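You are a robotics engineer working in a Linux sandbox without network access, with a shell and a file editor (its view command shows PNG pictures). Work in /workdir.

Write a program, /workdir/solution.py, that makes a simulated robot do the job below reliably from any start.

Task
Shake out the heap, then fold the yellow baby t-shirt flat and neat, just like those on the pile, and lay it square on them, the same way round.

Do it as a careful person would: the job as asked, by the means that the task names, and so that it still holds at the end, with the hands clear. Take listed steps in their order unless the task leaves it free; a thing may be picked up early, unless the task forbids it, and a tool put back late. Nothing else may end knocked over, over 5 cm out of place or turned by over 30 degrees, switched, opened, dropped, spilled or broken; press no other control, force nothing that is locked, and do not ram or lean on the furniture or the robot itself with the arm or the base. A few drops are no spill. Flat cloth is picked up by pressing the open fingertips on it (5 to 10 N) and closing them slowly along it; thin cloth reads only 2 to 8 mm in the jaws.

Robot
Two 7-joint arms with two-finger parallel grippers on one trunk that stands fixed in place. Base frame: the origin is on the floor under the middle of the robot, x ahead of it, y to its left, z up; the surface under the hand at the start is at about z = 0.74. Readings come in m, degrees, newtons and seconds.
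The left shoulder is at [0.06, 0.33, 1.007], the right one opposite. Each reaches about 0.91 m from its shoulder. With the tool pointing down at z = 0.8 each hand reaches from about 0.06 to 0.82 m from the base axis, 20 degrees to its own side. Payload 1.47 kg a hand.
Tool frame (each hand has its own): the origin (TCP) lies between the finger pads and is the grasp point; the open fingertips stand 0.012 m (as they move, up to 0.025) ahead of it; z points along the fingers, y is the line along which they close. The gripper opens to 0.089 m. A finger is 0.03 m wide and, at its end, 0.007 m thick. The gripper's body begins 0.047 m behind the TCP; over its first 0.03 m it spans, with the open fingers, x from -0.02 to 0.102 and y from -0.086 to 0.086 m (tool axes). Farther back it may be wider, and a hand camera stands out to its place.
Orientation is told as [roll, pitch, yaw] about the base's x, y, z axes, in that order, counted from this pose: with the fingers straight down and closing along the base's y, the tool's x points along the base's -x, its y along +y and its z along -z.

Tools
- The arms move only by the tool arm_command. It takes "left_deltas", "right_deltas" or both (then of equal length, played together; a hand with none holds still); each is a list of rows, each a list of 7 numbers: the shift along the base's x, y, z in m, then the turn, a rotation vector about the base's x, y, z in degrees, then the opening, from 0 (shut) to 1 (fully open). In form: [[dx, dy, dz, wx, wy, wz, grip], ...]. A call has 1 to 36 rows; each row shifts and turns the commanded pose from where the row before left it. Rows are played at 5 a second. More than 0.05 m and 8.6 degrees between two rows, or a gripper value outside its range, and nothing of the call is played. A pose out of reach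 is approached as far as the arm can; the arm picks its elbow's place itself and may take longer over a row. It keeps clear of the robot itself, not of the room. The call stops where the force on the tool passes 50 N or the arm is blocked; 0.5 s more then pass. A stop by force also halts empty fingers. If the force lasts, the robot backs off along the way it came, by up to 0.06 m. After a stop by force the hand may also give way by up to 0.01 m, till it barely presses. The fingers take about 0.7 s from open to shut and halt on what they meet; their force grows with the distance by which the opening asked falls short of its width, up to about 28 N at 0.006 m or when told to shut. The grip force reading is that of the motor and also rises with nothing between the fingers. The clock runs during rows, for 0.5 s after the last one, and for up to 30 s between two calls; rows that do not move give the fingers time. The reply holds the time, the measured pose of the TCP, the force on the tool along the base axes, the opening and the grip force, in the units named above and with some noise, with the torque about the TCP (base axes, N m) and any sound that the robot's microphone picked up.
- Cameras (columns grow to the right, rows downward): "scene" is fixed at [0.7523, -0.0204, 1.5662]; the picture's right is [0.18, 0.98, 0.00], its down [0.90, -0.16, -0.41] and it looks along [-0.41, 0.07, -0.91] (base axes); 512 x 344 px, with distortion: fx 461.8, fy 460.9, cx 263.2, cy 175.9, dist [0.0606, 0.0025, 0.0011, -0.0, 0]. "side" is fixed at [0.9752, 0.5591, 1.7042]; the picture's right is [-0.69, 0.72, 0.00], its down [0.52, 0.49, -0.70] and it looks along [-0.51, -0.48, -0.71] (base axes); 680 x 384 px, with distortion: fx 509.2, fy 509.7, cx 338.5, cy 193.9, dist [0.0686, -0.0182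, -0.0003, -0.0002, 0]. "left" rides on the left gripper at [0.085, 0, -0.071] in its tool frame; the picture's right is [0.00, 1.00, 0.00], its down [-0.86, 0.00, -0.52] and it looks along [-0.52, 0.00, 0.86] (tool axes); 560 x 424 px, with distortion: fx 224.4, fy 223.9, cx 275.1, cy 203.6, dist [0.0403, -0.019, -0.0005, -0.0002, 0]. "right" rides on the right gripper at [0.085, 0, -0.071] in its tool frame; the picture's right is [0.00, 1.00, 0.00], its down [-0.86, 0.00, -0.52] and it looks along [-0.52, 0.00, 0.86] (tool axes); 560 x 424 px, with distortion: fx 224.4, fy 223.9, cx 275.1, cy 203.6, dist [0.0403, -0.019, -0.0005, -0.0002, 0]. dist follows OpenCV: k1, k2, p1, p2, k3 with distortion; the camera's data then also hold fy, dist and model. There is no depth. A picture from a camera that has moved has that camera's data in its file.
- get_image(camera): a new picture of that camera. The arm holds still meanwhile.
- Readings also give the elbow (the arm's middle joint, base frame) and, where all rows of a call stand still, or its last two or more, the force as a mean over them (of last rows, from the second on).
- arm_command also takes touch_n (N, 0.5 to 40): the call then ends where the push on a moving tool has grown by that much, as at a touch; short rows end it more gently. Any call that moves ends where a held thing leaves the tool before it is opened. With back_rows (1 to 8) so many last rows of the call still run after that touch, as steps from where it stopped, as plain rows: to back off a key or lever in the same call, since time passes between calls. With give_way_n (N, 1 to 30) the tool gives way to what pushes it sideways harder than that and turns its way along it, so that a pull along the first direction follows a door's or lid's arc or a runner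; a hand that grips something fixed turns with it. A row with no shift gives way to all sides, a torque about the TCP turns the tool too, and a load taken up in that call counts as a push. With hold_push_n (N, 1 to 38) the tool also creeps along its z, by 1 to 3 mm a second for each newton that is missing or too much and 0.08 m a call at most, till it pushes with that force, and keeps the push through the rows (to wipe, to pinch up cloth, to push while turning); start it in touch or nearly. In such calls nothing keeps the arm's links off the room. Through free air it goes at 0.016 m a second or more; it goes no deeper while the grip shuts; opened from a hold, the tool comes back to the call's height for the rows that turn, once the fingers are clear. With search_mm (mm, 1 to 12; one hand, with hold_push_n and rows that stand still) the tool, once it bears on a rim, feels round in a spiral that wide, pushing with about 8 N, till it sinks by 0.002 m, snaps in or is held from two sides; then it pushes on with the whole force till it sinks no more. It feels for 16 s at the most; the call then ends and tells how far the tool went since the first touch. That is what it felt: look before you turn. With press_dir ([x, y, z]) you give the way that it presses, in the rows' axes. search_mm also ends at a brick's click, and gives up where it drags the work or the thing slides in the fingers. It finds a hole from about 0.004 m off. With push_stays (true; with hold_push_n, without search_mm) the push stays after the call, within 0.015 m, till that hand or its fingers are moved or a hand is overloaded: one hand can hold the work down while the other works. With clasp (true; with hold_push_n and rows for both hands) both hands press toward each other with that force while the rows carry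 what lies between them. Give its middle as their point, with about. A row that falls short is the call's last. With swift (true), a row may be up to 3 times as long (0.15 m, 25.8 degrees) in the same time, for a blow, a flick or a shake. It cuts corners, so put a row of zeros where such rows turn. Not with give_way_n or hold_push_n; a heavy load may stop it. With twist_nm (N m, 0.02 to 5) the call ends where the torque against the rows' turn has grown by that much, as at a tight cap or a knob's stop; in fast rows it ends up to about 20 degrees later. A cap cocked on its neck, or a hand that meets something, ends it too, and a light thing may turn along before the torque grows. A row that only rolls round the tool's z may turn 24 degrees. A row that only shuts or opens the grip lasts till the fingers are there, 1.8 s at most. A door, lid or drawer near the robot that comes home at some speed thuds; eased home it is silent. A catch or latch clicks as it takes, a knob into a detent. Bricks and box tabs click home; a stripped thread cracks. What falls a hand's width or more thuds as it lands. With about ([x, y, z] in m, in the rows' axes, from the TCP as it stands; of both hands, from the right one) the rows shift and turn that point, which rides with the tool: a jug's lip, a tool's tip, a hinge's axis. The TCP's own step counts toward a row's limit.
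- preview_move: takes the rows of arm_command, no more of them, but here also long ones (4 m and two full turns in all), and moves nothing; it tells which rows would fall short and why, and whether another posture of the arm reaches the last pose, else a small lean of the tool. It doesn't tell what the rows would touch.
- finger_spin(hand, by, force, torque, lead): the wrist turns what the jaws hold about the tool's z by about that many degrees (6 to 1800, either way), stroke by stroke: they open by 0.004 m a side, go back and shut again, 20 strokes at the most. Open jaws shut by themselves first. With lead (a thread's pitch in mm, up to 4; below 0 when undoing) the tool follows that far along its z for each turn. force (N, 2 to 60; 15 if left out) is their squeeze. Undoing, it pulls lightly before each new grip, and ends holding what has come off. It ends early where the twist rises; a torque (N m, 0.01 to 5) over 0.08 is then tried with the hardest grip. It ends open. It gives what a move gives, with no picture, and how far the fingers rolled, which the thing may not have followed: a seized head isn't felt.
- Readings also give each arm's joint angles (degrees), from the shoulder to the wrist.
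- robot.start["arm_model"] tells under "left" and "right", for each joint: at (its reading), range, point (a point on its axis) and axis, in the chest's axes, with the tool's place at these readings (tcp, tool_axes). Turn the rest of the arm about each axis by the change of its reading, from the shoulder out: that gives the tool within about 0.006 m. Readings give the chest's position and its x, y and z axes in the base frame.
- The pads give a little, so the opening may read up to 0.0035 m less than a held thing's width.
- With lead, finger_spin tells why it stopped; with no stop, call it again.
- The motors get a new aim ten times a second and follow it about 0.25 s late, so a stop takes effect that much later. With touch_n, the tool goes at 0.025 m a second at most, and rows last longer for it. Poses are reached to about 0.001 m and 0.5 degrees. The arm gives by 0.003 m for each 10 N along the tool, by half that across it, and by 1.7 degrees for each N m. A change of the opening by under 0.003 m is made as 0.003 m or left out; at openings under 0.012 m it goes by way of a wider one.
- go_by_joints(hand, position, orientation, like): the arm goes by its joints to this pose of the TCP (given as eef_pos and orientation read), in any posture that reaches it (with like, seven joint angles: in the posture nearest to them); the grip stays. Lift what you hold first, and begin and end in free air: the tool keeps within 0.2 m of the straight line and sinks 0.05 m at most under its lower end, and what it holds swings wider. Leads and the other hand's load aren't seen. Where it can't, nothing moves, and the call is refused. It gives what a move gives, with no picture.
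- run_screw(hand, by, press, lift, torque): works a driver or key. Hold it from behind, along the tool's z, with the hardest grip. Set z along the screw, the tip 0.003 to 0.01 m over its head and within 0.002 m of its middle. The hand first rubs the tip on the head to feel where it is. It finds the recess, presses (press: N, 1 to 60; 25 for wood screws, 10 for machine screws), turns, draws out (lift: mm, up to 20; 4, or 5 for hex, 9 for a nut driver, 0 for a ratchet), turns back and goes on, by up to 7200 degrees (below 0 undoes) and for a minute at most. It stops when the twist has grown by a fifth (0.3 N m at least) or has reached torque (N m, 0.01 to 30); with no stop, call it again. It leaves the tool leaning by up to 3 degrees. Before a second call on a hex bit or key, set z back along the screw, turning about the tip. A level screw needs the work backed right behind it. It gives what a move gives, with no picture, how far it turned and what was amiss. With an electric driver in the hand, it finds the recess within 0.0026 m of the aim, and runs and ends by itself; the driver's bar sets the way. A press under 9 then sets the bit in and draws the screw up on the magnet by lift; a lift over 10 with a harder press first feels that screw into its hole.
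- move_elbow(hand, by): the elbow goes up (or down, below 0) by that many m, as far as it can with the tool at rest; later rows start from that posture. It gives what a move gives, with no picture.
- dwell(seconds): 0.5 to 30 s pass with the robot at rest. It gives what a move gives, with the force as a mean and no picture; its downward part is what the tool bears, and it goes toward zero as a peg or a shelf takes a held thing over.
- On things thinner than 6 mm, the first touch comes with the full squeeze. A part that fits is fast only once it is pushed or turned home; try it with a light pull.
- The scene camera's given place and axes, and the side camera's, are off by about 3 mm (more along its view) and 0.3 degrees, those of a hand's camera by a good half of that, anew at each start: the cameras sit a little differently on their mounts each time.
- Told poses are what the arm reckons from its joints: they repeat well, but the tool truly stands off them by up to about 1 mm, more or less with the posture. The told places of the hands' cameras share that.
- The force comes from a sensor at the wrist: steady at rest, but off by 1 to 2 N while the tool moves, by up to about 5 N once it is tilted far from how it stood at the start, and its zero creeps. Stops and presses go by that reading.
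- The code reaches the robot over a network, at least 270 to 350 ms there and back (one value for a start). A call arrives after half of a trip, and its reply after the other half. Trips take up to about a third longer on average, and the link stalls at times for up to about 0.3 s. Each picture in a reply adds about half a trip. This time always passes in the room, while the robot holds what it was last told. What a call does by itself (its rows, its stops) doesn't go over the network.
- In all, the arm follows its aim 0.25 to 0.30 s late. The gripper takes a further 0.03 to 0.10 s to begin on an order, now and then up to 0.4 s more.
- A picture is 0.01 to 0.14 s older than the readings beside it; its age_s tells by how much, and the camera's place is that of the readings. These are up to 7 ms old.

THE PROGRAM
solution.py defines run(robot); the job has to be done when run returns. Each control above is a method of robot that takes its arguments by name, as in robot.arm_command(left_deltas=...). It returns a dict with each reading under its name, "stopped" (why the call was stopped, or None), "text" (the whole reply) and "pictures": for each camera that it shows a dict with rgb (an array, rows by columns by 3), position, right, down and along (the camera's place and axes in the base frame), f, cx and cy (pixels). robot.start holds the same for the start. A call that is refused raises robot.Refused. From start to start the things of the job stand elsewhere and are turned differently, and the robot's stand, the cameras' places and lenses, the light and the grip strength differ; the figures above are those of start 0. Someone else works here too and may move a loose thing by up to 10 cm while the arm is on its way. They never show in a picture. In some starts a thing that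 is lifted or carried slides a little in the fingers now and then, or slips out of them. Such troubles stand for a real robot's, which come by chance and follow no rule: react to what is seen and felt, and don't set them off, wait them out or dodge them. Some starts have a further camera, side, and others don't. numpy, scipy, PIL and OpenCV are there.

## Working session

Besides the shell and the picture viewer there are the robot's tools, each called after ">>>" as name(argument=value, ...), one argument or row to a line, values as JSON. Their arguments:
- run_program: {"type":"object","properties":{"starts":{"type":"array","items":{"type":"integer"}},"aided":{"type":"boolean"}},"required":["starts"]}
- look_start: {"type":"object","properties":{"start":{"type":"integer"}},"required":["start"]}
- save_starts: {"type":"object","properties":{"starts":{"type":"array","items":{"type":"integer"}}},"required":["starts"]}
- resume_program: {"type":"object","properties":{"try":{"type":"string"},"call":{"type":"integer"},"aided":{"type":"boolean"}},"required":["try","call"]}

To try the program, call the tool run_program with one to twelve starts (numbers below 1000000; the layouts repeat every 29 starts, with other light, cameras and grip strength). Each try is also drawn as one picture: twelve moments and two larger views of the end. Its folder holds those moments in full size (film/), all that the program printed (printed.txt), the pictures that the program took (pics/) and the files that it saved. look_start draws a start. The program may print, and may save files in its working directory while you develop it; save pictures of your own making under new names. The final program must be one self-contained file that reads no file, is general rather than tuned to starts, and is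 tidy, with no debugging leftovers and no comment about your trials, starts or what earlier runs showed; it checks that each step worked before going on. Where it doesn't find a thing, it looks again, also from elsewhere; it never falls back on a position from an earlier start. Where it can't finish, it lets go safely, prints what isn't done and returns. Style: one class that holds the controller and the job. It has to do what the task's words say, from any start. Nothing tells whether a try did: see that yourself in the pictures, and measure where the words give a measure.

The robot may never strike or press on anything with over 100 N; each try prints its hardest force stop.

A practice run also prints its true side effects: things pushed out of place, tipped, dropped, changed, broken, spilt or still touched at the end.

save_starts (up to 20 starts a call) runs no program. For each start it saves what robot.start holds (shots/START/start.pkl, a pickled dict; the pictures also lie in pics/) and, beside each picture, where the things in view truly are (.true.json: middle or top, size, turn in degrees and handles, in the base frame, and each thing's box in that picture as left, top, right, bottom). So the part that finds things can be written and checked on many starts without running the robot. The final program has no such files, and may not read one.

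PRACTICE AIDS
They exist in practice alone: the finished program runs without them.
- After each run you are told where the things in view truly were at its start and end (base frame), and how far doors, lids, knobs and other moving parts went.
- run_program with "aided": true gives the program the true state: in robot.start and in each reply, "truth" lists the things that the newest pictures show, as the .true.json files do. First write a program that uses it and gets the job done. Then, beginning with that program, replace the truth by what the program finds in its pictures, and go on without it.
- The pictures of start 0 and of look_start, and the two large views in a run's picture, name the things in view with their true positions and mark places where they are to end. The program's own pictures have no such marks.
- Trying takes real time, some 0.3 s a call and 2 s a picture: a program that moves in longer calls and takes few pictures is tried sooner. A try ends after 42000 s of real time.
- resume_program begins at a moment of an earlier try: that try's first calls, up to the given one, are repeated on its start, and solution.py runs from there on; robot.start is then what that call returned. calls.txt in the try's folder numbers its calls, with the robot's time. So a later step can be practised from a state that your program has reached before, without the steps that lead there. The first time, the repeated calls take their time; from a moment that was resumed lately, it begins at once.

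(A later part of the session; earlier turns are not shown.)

```bash
cd /workdir; sed -n 1,420p dev/core.py
```

```text
"""Shake out a t-shirt, fold it like those on the pile and lay it on them."""
import cv2
import numpy as np
from scipy import ndimage, optimize
from scipy.spatial.transform import Rotation

TABLE_Z = 0.74
CLOTH_Z = 0.744
SHOULDER = {"left": np.array([0.06, 0.33, 1.007]), "right": np.array([0.06, -0.33, 1.007])}
SIDE = {"left": 1, "right": -1}
OTHER = {"left": "right", "right": "left"}
FINGERS_DOWN = np.diag([-1.0, 1.0, -1.0])
CAMERA_AT = np.array([0.085, 0.0, -0.071])
FULL_GAP = 0.089
FINGERTIP = 0.025

# Top view of the table: cell [i, j] lies at GRID_ORIGIN + CELL * (i, j).
CELL = 0.002
GRID_ORIGIN = np.array([0.10, -0.75])
GRID = GRID_ORIGIN + CELL * np.stack(np.mgrid[:420, :720], axis=-1)

# One half of the flat shirt: (from the hem towards the neck, from the middle outwards).
HEM = (0.0, 0.125)
ARMPIT = (0.200, 0.129)
CUFF_LOW = (0.188, 0.166)
CUFF_TOP = (0.250, 0.208)
SEAM_TOP = (0.300, 0.115)
COLLAR = (0.335, 0.047)
NAPE = (0.324, 0.0)
MIDDLE = (0.167, 0.0)
HEM_GRASP = (0.020, 0.112)
CUFF_GRASP = (0.243, 0.190)


class ShirtFolder:
    """Controller and job. A hand's pose is [x, y, z, yaw, tilt about x, tilt about y, grip]."""

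    def __init__(self, robot):
        self.robot = robot
        self.state = robot.start
        self.yaw, self.grip, self.holding = {}, {}, set()
        for hand, side in SIDE.items():
            heading = self.angle(self.position(hand) - SHOULDER[hand])
            self.yaw[hand] = heading + side * (180 + self.state[hand + "_joint angles"][6])
            self.grip[hand] = min(1.0, self.state[hand + "_finger_gap"] / FULL_GAP)
        self.edges = []
        self.board = None
        self.spot = np.array([0.5, 0.0])
        self.ahead = np.array([1.0, 0.0])

    # ---------------------------------------------------------------- geometry

    @staticmethod
    def angle(vector):
        return float(np.degrees(np.arctan2(vector[1], vector[0])))

    @staticmethod
    def heading(degrees):
        return np.array([np.cos(np.radians(degrees)), np.sin(np.radians(degrees))])

    @staticmethod
    def unit(vector):
        return vector / max(np.linalg.norm(vector), 1e-9)

    @staticmethod
    def left_of(vector):
        return np.array([-vector[1], vector[0]])

    @staticmethod
    def axes(yaw, tilt):
        lean = Rotation.from_rotvec([tilt[0], tilt[1], 0], degrees=True)
        return (lean * Rotation.from_euler("z", yaw, degrees=True)).as_matrix() @ FINGERS_DOWN

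    def lean(self, direction, degrees):
        """The tilt that swings the fingertips towards a level direction."""
        return -self.left_of(self.unit(direction[:2])) * degrees

    def stretch_of_arm(self, hand, point, tilt):
        """Distance from shoulder to wrist; the arm is straight at 0.649 m."""
        along = self.axes(0, tilt)[:, 2]
        offset = point - 0.247 * along - SHOULDER[hand]
        depth = offset @ along
        return np.hypot(depth, np.linalg.norm(offset - depth * along) - 0.076)

    def tilt_to_reach(self, hand, point, direction=None, limit=0.62):
        """The least tilt, outwards or along a given line, with which the hand gets to a point."""
        outwards = (point - SHOULDER[hand])[:2]
        direction = outwards if direction is None else direction * np.sign(direction @ outwards)
        tilts = [self.lean(direction, degrees) for degrees in range(0, 72, 2)]
        return min(tilts, key=lambda tilt: max(self.stretch_of_arm(hand, point, tilt), limit))

    def yaw_for(self, hand, point, camera_side, either_way=False):
        """The yaw within the wrist's range that puts the hand's camera on a given side."""
        middle = self.angle(point[:2] - SHOULDER[hand][:2]) + 180 * SIDE[hand]
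        yaw = middle + (self.angle(camera_side) - middle) % 360 - 180
        if either_way and abs(yaw - middle) > 155:
            yaw -= 180 * np.sign(yaw - middle)
        return yaw

    def slanted(self, hand, tips, direction, degrees):
        """The tilt that points the fingertips back along a direction of travel, as far as the arm's reach allows."""
        sideways = self.tilt_to_reach(hand, tips + [0, 0, 0.06], self.left_of(direction), 0.64)
        tilts = [self.lean(-direction, slant) + share * sideways for share in (0, 1) for slant in range(degrees, -1, -5)]
        return min(tilts, key=lambda tilt: max(self.stretch_of_arm(hand, tips + [0, 0, 0.06], tilt), 0.64))

    def aim(self, hand, tips, along, camera):
        """The waypoint with the fingertips at a point, the fingers along a direction and the camera to a side."""
        tilt = self.lean(along, np.degrees(np.arccos(-along[2])))
        level = Rotation.from_rotvec([-tilt[0], -tilt[1], 0], degrees=True).apply([*camera, 0] - along * (along[:2] @ camera))
        return dict(tips=tips, tilt=tilt, yaw=self.yaw_for(hand, tips, level))

    def on_shirt(self, frame, points):
        """Shirt coordinates to table coordinates; a frame is [x, y, heading] of the hem's middle."""
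        up = self.heading(frame[2])
        return frame[:2] + np.asarray(points) @ np.array([up, self.left_of(up)])

    # ------------------------------------------------------------------ motion

    def position(self, hand):
        return np.array(self.state[hand + "_eef_pos"])

    def pose(self, hand):
        turn = Rotation.from_euler("xyz", self.state[hand + "_orientation"], degrees=True)
        up = turn.apply([0, 0, 1])
        tilt = self.unit(np.cross([0, 0, 1], up)) * np.degrees(np.arccos(np.clip(up[2], -1, 1)))
        yaw = (Rotation.from_rotvec(-tilt, degrees=True) * turn).as_rotvec(degrees=True)[2]
        yaw += 360 * round((self.yaw[hand] - yaw) / 360)
        return np.array([*self.position(hand), yaw, *tilt[:2], self.grip[hand]])

    def fingertips(self, hand):
        pose = self.pose(hand)
        return pose[:3] + FINGERTIP * self.axes(0, pose[4:6])[:, 2]

    def next_pose(self, hand, pose, at=None, tips=None, by=None, yaw=None, tilt=None, grip=None, rows=1):
        pose = pose.copy()
        if at is not None or tips is not None:
            pose[:3] = tips if at is None else at
        if by is not None:
            pose[:3] += by
        if yaw is not None:
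            pose[3] = yaw
        if tilt is not None:
            pose[4:6] = self.tilt_to_reach(hand, pose[:3]) if isinstance(tilt, str) else tilt
        if tips is not None:
            pose[:3] -= FINGERTIP * self.axes(0, pose[4:6])[:, 2]
        if grip is not None:
            pose[6] = grip
        return pose, rows

    def move(self, ways, step=0.045, **options):
        """Take one or both hands through their waypoints (arguments of next_pose) in step."""
        swift = step > 0.05
        paths = {hand: [self.pose(hand)] for hand in ways}
        for index in range(max(map(len, ways.values()))):
            goals, count = {}, 1
            for hand, way in ways.items():
                last = paths[hand][-1]
                goals[hand], rows = self.next_pose(hand, last, **(way[index] if index < len(way) else {}))
                change = goals[hand] - last
                turn = abs(change[3]) + np.linalg.norm(change[4:6])
                count = max(count, rows, np.linalg.norm(change[:3]) / step, turn / (20 if swift else 8))
            for hand, path in paths.items():
                path.extend(np.linspace(path[-1], goals[hand], int(np.ceil(count - 1e-6)) + 1)[1:])
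        if swift:
            options["swift"] = True
        for first in range(0, len(next(iter(paths.values()))) - 1, 36):
            for hand, path in paths.items():
                part = path[first:first + 37]
                options[hand + "_deltas"] = [self.row(a, b) for a, b in zip(part, part[1:])]
                self.yaw[hand], self.grip[hand] = part[-1][3], part[-1][6]
            self.state = self.robot.arm_command(**options)
            self.check_hold()
            if self.state["stopped"]:
                if "touch_n" in options:
                    return False
                raise RuntimeError("the arm was stopped: " + self.state["stopped"])
        return True

    def row(self, start, end):
        turn = Rotation.from_matrix(self.axes(end[3], end[4:6]) @ self.axes(start[3], start[4:6]).T)
        return np.r_[end[:3] - start[:3], turn.as_rotvec(degrees=True), np.clip(end[6], 0, 1)].tolist()

    def check_hold(self):
        for hand in self.holding:
            if self.state[hand + "_finger_gap"] < 0.0012:
                raise RuntimeError(f"the {hand} hand holds no cloth")

    def parking(self, hand):
        """Waypoints up and out to the hand's own side."""
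        here = self.position(hand)
        there = np.array([0.38, self.spot[1] * 0.5 + 0.45 * SIDE[hand], 1.02])
        way = [dict(at=[*here[:2], 0.90])] if here[2] < 0.86 else []
        return way + [dict(at=there, yaw=225 * SIDE[hand], tilt=(0, 0))]

    def pinch(self, grasps, top=CLOTH_Z, drift=(0, 0), aims=None):
        """Pinch up cloth. grasps: hand -> (point, side for the camera, gap); jaws close across that side."""
        over, down, close = {}, {}, {}
        for hand, (point, camera_side, gap) in grasps.items():
            for normal, offset in self.edges:
                point = point - normal * max(0, point @ normal + 0.008 - offset)
            if aims:
                tilt, yaw = aims[hand]["tilt"], aims[hand]["yaw"]
            else:
                tilt = self.tilt_to_reach(hand, np.array([*point, top + 0.057]), camera_side, 0.64)
                yaw = self.yaw_for(hand, point, camera_side, either_way=True)
            back = -self.axes(0, tilt)[:, 2]
            low = np.array([*point, top + 0.015 * np.linalg.norm(back[:2])]) + 0.027 * back
            over[hand] = [dict(at=low + 0.07 * back, yaw=yaw, tilt=tilt, grip=gap / FULL_GAP)]
            down[hand] = [dict(at=low, rows=3)]
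            close[hand] = [dict(rows=3), dict(grip=0.016 / FULL_GAP, by=[*np.multiply(drift, gap / 2 - 0.006), 0], rows=4),
                           dict(grip=0.0)]
        for hand in SIDE:
            if hand not in grasps and hand not in self.holding:
                over[hand] = self.parking(hand)
        self.move(over, step=0.10)
        self.move(down)
        self.move(close, hold_push_n=7.0)
        self.holding |= set(grasps)
        self.check_hold()

    def release(self, hands, gap, away=(0, 0)):
        """Open the jaws and draw the fingers out of the cloth."""
        self.holding -= set(hands)
        self.move({hand: [dict(grip=gap / FULL_GAP, rows=2), dict(by=[*away, 0.02], rows=2), dict(by=[0, 0, 0.06], rows=2)]
                   for hand in hands})

    # ------------------------------------------------------------------ vision

    @staticmethod
    def pixels(picture, points):
        offset = points - picture["position"]
        depth = np.maximum(offset @ picture["along"], 1e-3)
        x, y = offset @ picture["right"] / depth, offset @ picture["down"] / depth
        k1, k2, p1, p2, k3 = picture.get("dist", np.zeros(5))
        r2 = np.minimum(x * x + y * y, 3.0)
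        scale = 1 + r2 * (k1 + r2 * (k2 + r2 * k3))
        u = x * scale + 2 * p1 * x * y + p2 * (r2 + 2 * x * x)
        v = y * scale + p1 * (r2 + 2 * y * y) + 2 * p2 * x * y
        return picture["f"] * u + picture["cx"], picture.get("fy", picture["f"]) * v + picture["cy"]

    def top_view(self, picture, height=CLOTH_Z):
        """Sort what a hand camera shows above its fingertips by colour, on a level plane."""
        rgb = picture["rgb"][:int(picture["cy"] + 0.11 * picture["f"])]
        logs = np.log(cv2.GaussianBlur(rgb.astype(np.float32), (0, 0), 0.7) + 6)
        colour = np.dstack([logs[..., 0] - logs[..., 1], logs[..., 1] - logs[..., 2], logs[..., 1]])
        greys = colour[(abs(colour[..., 0]) < 0.25) & (abs(colour[..., 1]) < 0.25) & (colour[..., 2] > 4.2)]
        if len(greys) < 500:
            raise RuntimeError("the table is not in the picture")
        for radius in (0.12, 0.06, 0.04):
            grey = np.median(greys, axis=0)
            greys = greys[np.linalg.norm((greys - grey)[:, :2], axis=1) < radius]
        u, v = self.pixels(picture, np.dstack([GRID, np.full(GRID.shape[:2], height)]))
        seen = (u > 1) & (u < rgb.shape[1] - 2) & (v > 1) & (v < rgb.shape[0] - 2)
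        flat = cv2.remap(colour - grey, u.astype(np.float32), v.astype(np.float32), cv2.INTER_LINEAR)
        red, yellow, light = np.moveaxis(flat, 2, 0)
        cloth = seen & (yellow > 0.19) & (red < 0.38 * yellow) & (light > -1.3)
        cloth = ndimage.binary_opening(cloth, iterations=1)
        pink = seen & (red > 0.16) & (red > 1.1 * yellow) & ndimage.binary_dilation(cloth, iterations=12)
        cloth = ndimage.binary_fill_holes(ndimage.binary_closing(cloth | pink, iterations=2))
        return dict(seen=seen, cloth=cloth, red=red, yellow=yellow, light=light,
                    table=seen & (np.hypot(red, yellow) < 0.08) & (light > -0.6),
                    wood=seen & ~cloth & (red > 0.07) & (red > 0.42 * yellow),
                    pink=pink)

    def look(self, hand, point, height=0.43, camera_side=None):
        """Bring a hand's camera over a point, the other hand out of the way, and take a picture."""
        camera_side = np.array([1.0, 0.0]) if camera_side is None else camera_side
        yaw, tilt = self.yaw_for(hand, point, camera_side), self.lean(camera_side, 14)
        at = np.array([*point, TABLE_Z + height]) - self.axes(yaw, tilt) @ CAMERA_AT
        ways = {hand: [dict(at=at, yaw=yaw, tilt=tilt, grip=1.0)]}
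        if OTHER[hand] not in self.holding:
            ways[OTHER[hand]] = self.parking(OTHER[hand])
        self.move({name: way + [dict(rows=1)] for name, way in ways.items()}, step=0.10)
        return self.robot.get_image(camera=hand)["pictures"][hand]

    @staticmethod
    def blobs(mask, least_area):
        labels, count = ndimage.label(mask)
        areas = np.bincount(labels.ravel())[1:] * CELL ** 2
        return [labels == index + 1 for index in np.argsort(-areas) if areas[index] >= least_area]

    @staticmethod
    def sample(field, points):
        return ndimage.map_coordinates(field, ((points - GRID_ORIGIN) / CELL).T, order=1, mode="nearest")

    @staticmethod
    def distance_field(mask):
        """Distance from the outline: negative inside, positive outside."""
        outside = ndimage.distance_transform_edt(~mask) - 0.5
        inside = ndimage.distance_transform_edt(mask) - 0.5
        return CELL * np.where(mask, -inside, outside)

    @staticmethod
    def along_line(corners, spacing=0.01):
        corners = np.asarray(corners, float)
        return np.vstack([np.linspace(a, b, max(2, int(np.linalg.norm(b - a) / spacing)), endpoint=False)
                          for a, b in zip(corners, corners[1:])] + [corners[-1:]])

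    def nearer_hand(self, point):
        return min(SIDE, key=lambda hand: np.linalg.norm(point - SHOULDER[hand][:2]))

    # ------------------------------------------------------------------ survey

    def find_pile(self, view):
        """The yellow thing that has a rim of wood all round it."""
        for blob in self.blobs(view["cloth"], 0.012):
            rim = ndimage.binary_dilation(blob, iterations=5) & ~blob & view["seen"]
            if view["wood"][rim].mean() > 0.4 and view["pink"][blob].any():
                return blob
        return None

    def measure_pile(self, near):
        """Look straight down on the pile: its board, middle, heading and size."""
        for _ in range(3):
            picture = self.look(self.nearer_hand(near), near, 0.36)
            view = self.top_view(picture, TABLE_Z + 0.04)
            pile = self.find_pile(view)
            if pile is None:
                return False
            last, near = near, GRID[pile].mean(axis=0)
            if np.linalg.norm(near - last) < 0.035:
                break
        low = self.top_view(picture, TABLE_Z + 0.009)
        stacks = self.blobs(ndimage.binary_opening(low["seen"] & ~low["table"], iterations=3), 0.02)
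        if not stacks:
            return False
        stack = max(stacks, key=lambda blob: (blob & pile).sum())
        self.board = cv2.boxPoints(cv2.minAreaRect(GRID[stack].astype(np.float32) * 1000)) / 1000
        inner = ndimage.binary_erosion(pile, iterations=6)
        blue = GRID[inner & (view["yellow"] < 0.15) & (view["red"] < 0.1)]
        pink = GRID[inner & view["pink"]]
        if len(blue) == 0 or len(pink) == 0:
            return False
        rough = self.left_of(np.median(pink, axis=0) - np.median(blue, axis=0))
        up = max((self.unit(self.board[i] - self.board[i - 1]) for i in range(4)), key=lambda d: d @ rough)
        axes = np.array([up, self.left_of(up)])
        low_ends, high_ends = np.percentile(GRID[pile] @ axes.T, [0.3, 99.7], axis=0)
        self.pile = np.array([*((low_ends + high_ends) / 2 @ axes), self.angle(up)])
        self.pile_size = high_ends - low_ends
        return True

    def find_edges(self, views):
        """The table's straight edges, as (outward normal, offset)."""
        border, normals = [], []
        for view in views:
            top = view["table"] | ndimage.binary_dilation(view["cloth"], iterations=6) | (self.room(GRID)[1] < 0.02)
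            top = ndimage.binary_opening(ndimage.binary_closing(top, iterations=2), iterations=4)
            line = top & ~ndimage.binary_erosion(top) & ndimage.binary_erosion(view["seen"], iterations=8)
            slope = np.dstack(np.gradient(ndimage.gaussian_filter(top.astype(float), 3)))[line]
            border.append(GRID[line])
            normals.append(-slope / np.linalg.norm(slope, axis=1, keepdims=True).clip(1e-9))
        border, normals = np.vstack(border), np.vstack(normals)

        def best_line(degrees):
            normal = self.heading(degrees)
            facing = (normals @ normal > 0.95) & ((border - self.pile[:2]) @ normal > 0.08)
            offsets = np.sort(border[facing] @ normal)
            support = np.searchsorted(offsets, offsets + 0.005) - np.arange(len(offsets))
            return (support.max(), normal, offsets[support.argmax()] + 0.003) if len(offsets) else (0, normal, 0)

        lines = max(([best_line(turn + quarter) for quarter in (0, 90, 180, 270)] for turn in np.arange(-45, 45, 0.5)),
                    key=lambda four: sum(line[0] for line in four))
        self.ahead = lines[0][1]
        self.edges = [(normal, offset) for support, normal, offset in lines if support * CELL > 0.12]

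    def room(self, points):
        """How far points lie from the table's edges, and from the board."""
        edge = np.min([offset - points @ normal for normal, offset in self.edges] + [np.ones(points.shape[:-1])], axis=0)
        middle = self.board.mean(axis=0)
        sides = [(self.board[i] + self.board[i - 1]) / 2 - middle for i in range(2)]
        beyond = np.stack([abs((points - middle) @ self.unit(side)) - np.linalg.norm(side) for side in sides], -1)
        return edge, np.linalg.norm(beyond.clip(0), axis=-1) + beyond.max(axis=-1).clip(None, 0)

    def choose_spot(self):
        """The middle of the place, between the table's edge and the board, where the shirt has most room."""
        across = self.left_of(self.ahead)
        depth = max([0.52] + [0.225 - offset for normal, offset in self.edges if normal @ self.ahead < -0.9])
        spots = depth * self.ahead + np.arange(-0.3, 0.3, 0.005)[:, None] * across
        area = np.array([a * self.ahead + b * across for a in np.linspace(-0.15, 0.15, 7)
                         for b in np.linspace(-0.18, 0.18, 9)])
        edge, board = self.room(spots[:, None] + area)
        clearance = np.minimum(edge.min(axis=1) + 0.015, board.min(axis=1)).clip(None, 0.05)
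        self.spot = spots[(clearance - 0.1 * abs(spots[:, 1])).argmax()]

    def survey(self):
        views = []
        for point in ([0.50, -0.15], [0.50, -0.35], [0.35, -0.15], [0.50, 0.25]):
            point = np.array(point)
            views.append(self.top_view(self.look(self.nearer_hand(point), point, 0.48)))
            pile = self.find_pile(views[-1])
            if pile is not None and self.measure_pile(GRID[pile].mean(axis=0) * 0.92 + point * 0.08):
                break
        else:
            raise RuntimeError("the pile was not found")
        point = np.array([0.39, self.pile[1] + 0.4])
        views.append(self.top_view(self.look(self.nearer_hand(point), point, 0.48)))
        self.find_edges(views)
        self.choose_spot()

    def shirt_in(self, view):
        """The largest yellow thing that is not the pile."""
        loose = view["cloth"] & (self.room(GRID)[1] > 0)
        blobs = self.blobs(ndimage.binary_opening(loose, iterations=2), 0.004)
        if not blobs:
            return None
        return loose & ndimage.binary_dilation(blobs[0], iterations=4)

    def find_shirt(self, near=None, height=0.43):
        """Look until the whole shirt is in view; returns its mask and the view."""
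        point = self.spot if near is None else near
        elsewhere = [self.spot + shift for shift in ([0, 0.2], [0.15, 0], [-0.1, 0], [0, -0.2])]
        for attempt in range(6):
            view = self.top_view(self.look(self.nearer_hand(point), point, height))
            shirt = self.shirt_in(view)
            if shirt is None:
                point, height = elsewhere[attempt % 4], 0.5
                continue
            if view["seen"][ndimage.binary_dilation(shirt, iterations=4)].all() or attempt >= 2:
                return shirt, view
            point, height = (GRID[shirt].min(axis=0) + GRID[shirt].max(axis=0)) / 2, min(height + 0.05, 0.52)
```

```bash
cd /workdir; sed -n 420,1000p dev/core.py
```

```text
            point, height = (GRID[shirt].min(axis=0) + GRID[shirt].max(axis=0)) / 2, min(height + 0.05, 0.52)
        raise RuntimeError("the shirt was not found")

    # --------------------------------------------------------------- unfolding

    def misfit(self, field, frame, corners):
        """Signed distances of a line of the flat shirt from the outline that is seen."""
        return self.sample(field, self.on_shirt(frame, self.along_line(corners)))

    def fit_hem(self, field):
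        """The frame in which the shirt's lower part best fits the outline, and the mean misfit."""
        lower = [(0.13, 0.128), HEM, (0.0, -HEM[1]), (0.13, -0.128)]
        line = self.along_line(lower)
        inner = np.array([(u, v) for u in (0.03, 0.08, 0.13) for v in (-0.1, -0.05, 0, 0.05, 0.1)])
        border = GRID[(field > -CELL) & (field < 0)][::2]
        trials = []
        for degrees in range(0, 360, 4):
            turned = [self.on_shirt(np.array([0, 0, degrees]), points) for points in (line, inner)]
            on, within = [self.sample(field, (border[:, None] + points).reshape(-1, 2)).reshape(len(border), -1)
                          for points in turned]
            cost = abs(on).clip(0, 0.025).mean(axis=1) + (within + 0.01).clip(0, 0.025).mean(axis=1)
            trials.append((cost.min(), *border[cost.argmin()], degrees))
        frame = optimize.least_squares(lambda frame: self.misfit(field, frame, lower), min(trials)[1:],
                                       loss="soft_l1", f_scale=0.003, x_scale=[0.01, 0.01, 3]).x
        return frame, abs(self.misfit(field, frame, lower)).mean()

    def tip(self, shirt, direction):
        """A grasp on the outermost end of the cloth in a direction, and the way that end points."""
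        points = GRID[shirt]
        reach = points @ direction
        end = points[reach > reach.max() - 0.003].mean(axis=0)
        distance = np.linalg.norm(points - end, axis=1)
        outwards = self.unit(end - points[distance < 0.05].mean(axis=0))
        return end - 0.02 * outwards, self.unit(outwards + direction)

    def shake(self, direction=(0, 0)):
        """Jerk the hanging cloth down and up, flapping it along a direction."""
        jerk = np.array([*np.multiply(direction, self.flap), -0.08])
        self.move({hand: [dict(by=jerk), {}, dict(by=-jerk), {}] * 2 + [{}] for hand in self.holding}, step=0.15)

    flap = 0.0

    def hang_and_trail(self, hand):
        """Shake the cloth out from one hand, then trail it over the table towards that hand's side."""
        side = self.left_of(self.ahead) * SIDE[hand]
        start = self.spot - 0.12 * side
        here = self.position(hand)
        top = np.array([*self.spot, TABLE_Z + 0.54])
        self.move({hand: [dict(at=[*(here[:2] + self.spot) / 2, TABLE_Z + 0.25], tilt="reach"),
                          dict(at=top, tilt="reach", yaw=self.yaw_for(hand, top, side))],
                   OTHER[hand]: self.parking(OTHER[hand])[-1:]}, step=0.07)
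        self.shake()
        self.move({hand: [dict(at=[*start, TABLE_Z + 0.46], tilt="reach"), {},
                          dict(at=[*(start + 0.17 * side), TABLE_Z + 0.27], tilt="reach"),
                          dict(at=[*(start + 0.35 * side), TABLE_Z + 0.15], tilt=(0, 0))]})

    def take_far_end(self, hand):
        """With the free hand, pinch the end of the cloth that trails farthest from the holding one."""
        side = self.left_of(self.ahead) * SIDE[hand]
        for offset in (0.07, -0.03):
            shirt = self.shirt_in(self.top_view(self.look(hand, self.spot + offset * side, 0.34, side)))
            if shirt is not None:
                return self.pinch({hand: (*self.tip(shirt, side), 0.055)})
        raise RuntimeError("the trailing cloth was not found")

    def between_hands(self, middle, height, width, across):
        """A waypoint for each hand that holds the cloth out level between them."""
        return {hand: dict(tips=np.array([*(middle + across * SIDE[hand] * width / 2), TABLE_Z + height]), tilt="reach")
                for hand in SIDE}

    def move_both(self, waypoints, **options):
        return self.move({hand: [point[hand] for point in waypoints] for hand in SIDE}, **options)

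    def spread(self, drop, end, direction, widest=0.45):
        """Lift the cloth in both hands, stretch and shake it, and draw it out flat to end at a point."""
        across = self.left_of(direction) * np.sign(direction @ self.ahead)
        left, right = self.fingertips("left")[:2], self.fingertips("right")[:2]
        width = min(np.linalg.norm(self.fingertips("left") - self.fingertips("right")), widest) - 0.02
        first = self.between_hands(((left + right) / 2 + self.spot) / 2, 0.15, width, self.unit(left - right))
        top = self.between_hands(self.spot - 0.04 * self.ahead, min(drop + 0.125, 0.46), width, across)
        turn = (self.angle(across) - self.angle(left - right) + 180) % 360 - 180
        for hand in SIDE:
            yaw = self.yaw_for(hand, top[hand]["tips"], across * SIDE[hand])
            twisted = (yaw - self.pose(hand)[3] - turn) * SIDE[hand] > 135
            top[hand]["yaw"] = yaw - 180 * SIDE[hand] * twisted
        self.move_both([first, top], step=0.06)
        stretch = min(0.09, (widest - width) / 2 + 0.004)
        self.move({hand: [dict(by=[*(across * SIDE[hand] * stretch), 0])] for hand in SIDE}, touch_n=1.8)
        width = np.linalg.norm(self.fingertips("left") - self.fingertips("right")) - 0.008
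        self.shake(direction)
        start = end - direction * (drop + 0.02)
        way = [self.between_hands(start, drop + 0.025, width, across), {hand: {} for hand in SIDE},
               self.between_hands(start + direction * 0.5 * drop, 0.5 * drop, width, across),
               self.between_hands(end - direction * 0.04, 0.03, width, across),
               self.between_hands(end, 0.014, width, across)]
        for hand in SIDE:
            way[-2][hand]["tilt"] = way[-1][hand]["tilt"] = self.slanted(hand, way[-1][hand]["tips"], direction, 30)
        self.move_both(way)
        self.release(SIDE, 0.03, 0.015 * direction)

    def pair(self, first, second):
        """Give each of two grasps to the hand on its side."""
        if (first[0] - second[0]) @ self.left_of(self.ahead) < 0:
            first, second = second, first
        return {"left": first, "right": second}

    def spread_by_ends(self):
        self.spread(0.25, self.spot - 0.14 * self.ahead, -self.ahead)

    def shake_out(self, shirt, turn):
        """From any heap, get hold of two far ends of the shirt and spread it by them."""
        points = GRID[shirt]
        outermost = points[np.linalg.norm(points - points.mean(axis=0), axis=1).argmax()]
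        point, outwards = self.tip(shirt, self.heading(self.angle(outermost - points.mean(axis=0)) + turn))
        hand = self.nearer_hand(point)
        self.pinch({hand: (point, outwards, 0.055)})
        self.hang_and_trail(hand)
        self.take_far_end(OTHER[hand])
        self.release([hand], 0.07)
        self.hang_and_trail(OTHER[hand])
        self.take_far_end(hand)
        self.spread_by_ends()

    def spread_by_sleeves(self, shirt):
        """A shirt spread by a sleeve and a hem corner shows its other sleeve far from the first."""
        points, across = GRID[shirt], self.left_of(self.ahead)
        ends = points[[(points @ across).argmin(), (points @ across).argmax()]]
        beyond = points[(points - ends.mean(axis=0)) @ self.ahead > 0.10]
        if len(beyond) == 0:
            raise RuntimeError("no second sleeve shows")
        spans = beyond[:, None] - ends
        span = spans.reshape(-1, 2)[np.linalg.norm(spans, axis=2).argmax()]
        self.pinch(self.pair(*[(*self.tip(shirt, self.unit(span) * sign), 0.055) for sign in (1, -1)]))
        self.spread_by_ends()

    def spread_by_hem(self, frame):
        """Hang the shirt from its hem, which opens its upper part, and lay it with the hem far and to the left."""
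        across = self.left_of(self.heading(frame[2]))
        self.pinch(self.pair(*[(self.on_shirt(frame, (0.014, 0.108 * side)), across * side, 0.045) for side in (1, -1)]))
        direction = self.heading(self.angle(self.ahead) + 20)
        self.spread(0.32, self.spot - 0.05 * self.ahead + 0.15 * direction, direction)

    def pinch_side(self, seen, side):
        """Pinch the hem corner and the cuff of one side; returns the shirt coordinates of what each hand holds."""
        up = self.heading(seen["frame"][2])
        outwards = self.left_of(up) * side
        points = (GRID[seen["shirt"]] - seen["frame"][:2]) @ np.array([up, outwards]).T
        sleeve = points[points[:, 0] > CUFF_LOW[0] - 0.02]
        cuff = sleeve[sleeve[:, 1] > sleeve[:, 1].max() - 0.02]
        edges = {"left": (0.02, points[abs(points[:, 0] - 0.02) < 0.012, 1].max() - 0.007, -up, 0.036),
                 "right": (cuff[:, 0].mean(), cuff[:, 1].max() - 0.012, up, 0.045)}
        self.pinch({hand: (self.on_shirt(seen["frame"], (u, v * side)), camera_side, gap)
                    for hand, (u, v, camera_side, gap) in edges.items()}, drift=-outwards)
        return {hand: np.array([u, (v - gap / 2) * side]) for hand, (u, v, _, gap) in edges.items()}

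    def turn_over(self, seen):
        """Lift the shirt by its far or right side and draw it out across the table on its other face."""
        held = self.pinch_side(seen, 1)
        heading = self.angle(self.ahead) - 95
        frame = np.array([*(self.spot + 0.005 * self.ahead - self.heading(heading) * MIDDLE[0]), heading])
        hem, cuff = (self.on_shirt(frame, held[hand] * [1, -1]) for hand in SIDE)
        self.spread(0.18 + held["right"][1], (hem + cuff) / 2, self.left_of(self.unit(hem - cuff)), np.linalg.norm(cuff - hem))

    def read_shirt(self, shirt, view):
        """Fit the flat shirt to what is seen and tell which of its parts lie as they should."""
        field = self.distance_field(shirt)
        frame, hem = self.fit_hem(field)
        top = [SEAM_TOP, COLLAR, NAPE]
        neck = np.mean([abs(self.misfit(field, frame, np.array(top) * [1, side])).mean() for side in (1, -1)])
        sleeve = [ARMPIT, CUFF_LOW, CUFF_TOP, SEAM_TOP]
        sleeves = {side: abs(self.misfit(field, frame, np.array(sleeve) * [1, side])).mean() for side in (1, -1)}
        return dict(frame=frame, hem=hem, neck=neck, sleeves=sleeves, field=field, shirt=shirt,
                    print_up=(view["pink"] & shirt).sum() * CELL ** 2 > 6e-5)

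    def lay_flat(self, tries=7):
        """Work on the shirt until it lies flat and face down, its collar to the right; returns its reading."""
        steps = []
        for attempt in range(tries):
            shirt, view = self.find_shirt()
            seen = self.read_shirt(shirt, view)
            heading = (seen["frame"][2] - self.angle(self.ahead)) % 360
            is_open = seen["hem"] < 0.006 and seen["neck"] < 0.018
            smooth = seen["hem"] < 0.0035 and seen["neck"] < 0.008 and max(seen["sleeves"].values()) < 0.016
            if smooth and not seen["print_up"] and abs(heading - 262) < 22:
                return seen
            try:
                if is_open and 165 < heading < 295 and steps.count("side") < 4:
                    steps.append("side")
                    self.turn_over(seen)
                elif seen["hem"] < 0.005 and abs(heading % 180 - 90) > 45 and steps.count("hem") < 2:
                    steps.append("hem")
                    self.spread_by_hem(seen["frame"])
                elif steps == ["ends"]:
                    steps.append("sleeves")
                    self.spread_by_sleeves(shirt)
                else:
                    steps = []
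                    self.shake_out(shirt, 70 * attempt)
                    steps.append("ends")
            except RuntimeError as mishap:
                self.let_go(mishap)
        raise RuntimeError("the shirt could not be laid flat")

    def let_go(self, reason):
        """After a mishap: put down whatever is still held and clear the hands."""
        print("Letting go:", reason)
        held = [hand for hand in self.holding if self.state[hand + "_finger_gap"] > 0.0012]
        self.holding = set()
        if held:
            self.move({hand: [dict(at=[*self.position(hand)[:2], min(self.position(hand)[2], TABLE_Z + 0.1)])] for hand in held})
        self.move({hand: [dict(grip=0.6, rows=2), dict(by=[0, 0, 0.08 * (self.position(hand)[2] < 0.95)])] for hand in SIDE})

    # ----------------------------------------------------------------- folding

    def swing_over(self, landings, top, slant):
        """Carry pinched edges in an arc to their landing points, lay them down and let go."""
        ways = {}
        for hand, landing in landings.items():
            start, first_tilt = self.fingertips(hand), self.pose(hand)[4:6]
            travel = landing - start[:2]
            end = np.array([*landing, top])
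            tilt = self.slanted(hand, end, travel, slant)
            ways[hand] = []
            for share in np.linspace(0, 1, 9)[1:]:
                tips = start + (end - start) * (1 - np.cos(np.pi * share)) / 2
                tips[2] += max(0.4 * np.linalg.norm(travel), 0.02) * np.sin(np.pi * share)
                ways[hand].append(dict(tips=tips, tilt=first_tilt + (tilt - first_tilt) * share))
        self.move(ways, step=0.03)
        self.release(landings, 0.025, 0.02 * self.unit(travel))

    def fold_side(self, seen, side):
        """Fold one side and its sleeve in over the back."""
        held = self.pinch_side(seen, side)
        lines = {"left": 0.080, "right": 0.087}
        self.swing_over({hand: self.on_shirt(seen["frame"], (u, 2 * lines[hand] * side - v))
                         for hand, (u, v) in held.items()}, CLOTH_Z + 0.012, 45)

    def fold_in_half(self, frame):
        """Fold the hem up to the shoulders."""
        up = self.heading(frame[2])
        point, landing = self.on_shirt(frame, [(0.008, 0), (0.315 - 0.028, 0)])
        hand = "right" if self.stretch_of_arm("right", np.array([*point, CLOTH_Z + 0.06]), self.lean(self.left_of(up), 15)) < 0.64 else "left"
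        self.pinch({hand: (point, self.left_of(up), 0.04)}, top=CLOTH_Z + 0.004, drift=up)
        self.swing_over({hand: landing}, CLOTH_Z + 0.022, 30)

    def measure_packet(self, frame, height, near):
        """Look at the folded shirt: the ends of its extent along and across the frame."""
        view = self.top_view(self.look(self.nearer_hand(near), near, 0.36), TABLE_Z + height)
        shirt = self.shirt_in(view)
        if shirt is None:
            raise RuntimeError("the shirt is not where it was folded")
        up = self.heading(frame[2])
        return (GRID[shirt] - frame[:2]) @ np.array([up, self.left_of(up)]).T

    # ---------------------------------------------------------------- stacking

    def hold_fold(self, middle, height, heading, slant, splay, width):
        """Both hands on the corners of the folded edge; the left one leans in, for its reach and for room."""
        way = self.heading(heading)
        across = self.left_of(way)
        point = {}
        for hand, lean in (("left", np.radians(splay)), ("right", np.radians(self.right_lean))):
            tips = np.array([*(middle + across * SIDE[hand] * width / 2), height])
            aims = []
            for roll in np.radians(np.arange(slant, 71, 2)):
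                along = np.cos(lean) * np.array([*(np.sin(roll) * way), -np.cos(roll)])
                along[:2] -= np.sin(lean) * across * SIDE[hand]
                aim = self.aim(hand, tips, along, -across)
                aims.append((max(self.stretch_of_arm(hand, tips - FINGERTIP * along, aim["tilt"]), 0.635), aim))
            stretch, point[hand] = min(aims, key=lambda option: option[0])
            self.stretches.append(stretch)
        return point

    right_lean = 12

    def plan_carry(self, fold, up, width):
        way, top = self.heading(self.pile[2]), TABLE_Z + 0.049
        heading = self.pile[2] + (self.angle(-up) - self.pile[2] + 180) % 360 - 180
        end = self.pile[:2] - 0.068 * way
        slant = np.interp(end[0], [0.32, 0.46], [15, 40])
        for splay in (30, 35, 40):
            self.stretches = []
            laying = [self.hold_fold(end + ahead * way, top + height, self.pile[2], slant * share, splay, width)
                      for ahead, height, share in ((0.155, 0.18, 0), (0.155, 0.155, 0), (0.11, 0.12, 0.2), (0.06, 0.07, 0.5),
                                                   (0.02, 0.035, 0.9), (0, 0.022, 1))]
            if max(self.stretches) < 0.64:
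                break
        lifting = [self.hold_fold(fold + ahead * up, TABLE_Z + height, heading - turn, 0, splay, width)
                   for ahead, height, turn in ((0.015, 0.01, 0), (0.05, 0.09, 3), (0.11, 0.16, 12), (0.14, 0.23, 30))]
        turning = [self.hold_fold((fold + 0.14 * up) * (1 - share) + (end + 0.155 * way) * share, top + 0.19,
                                  np.interp(share, [0, 0.7], [heading - 30, self.pile[2]]), 0, splay, width)
                   for share in np.linspace(0, 1, 7)[1:-1]]
        return lifting, turning, laying

    def carry_to_pile(self, fold, up, width):
        """Pinch the corners of the folded edge, let the packet hang, and draw it face up onto the pile."""
        lifting, turning, laying = self.plan_carry(fold, up, width)
        self.pinch({hand: (aim["tips"][:2], None, 0.055) for hand, aim in lifting[0].items()},
                   top=CLOTH_Z + 0.008, drift=0.5 * up, aims=lifting[0])
        self.move_both(lifting[1:] + turning + laying[:1], step=0.03)
        self.move_both(laying[1:], step=0.02)
        self.release(SIDE, 0.03, -0.03 * self.heading(self.pile[2]))
```

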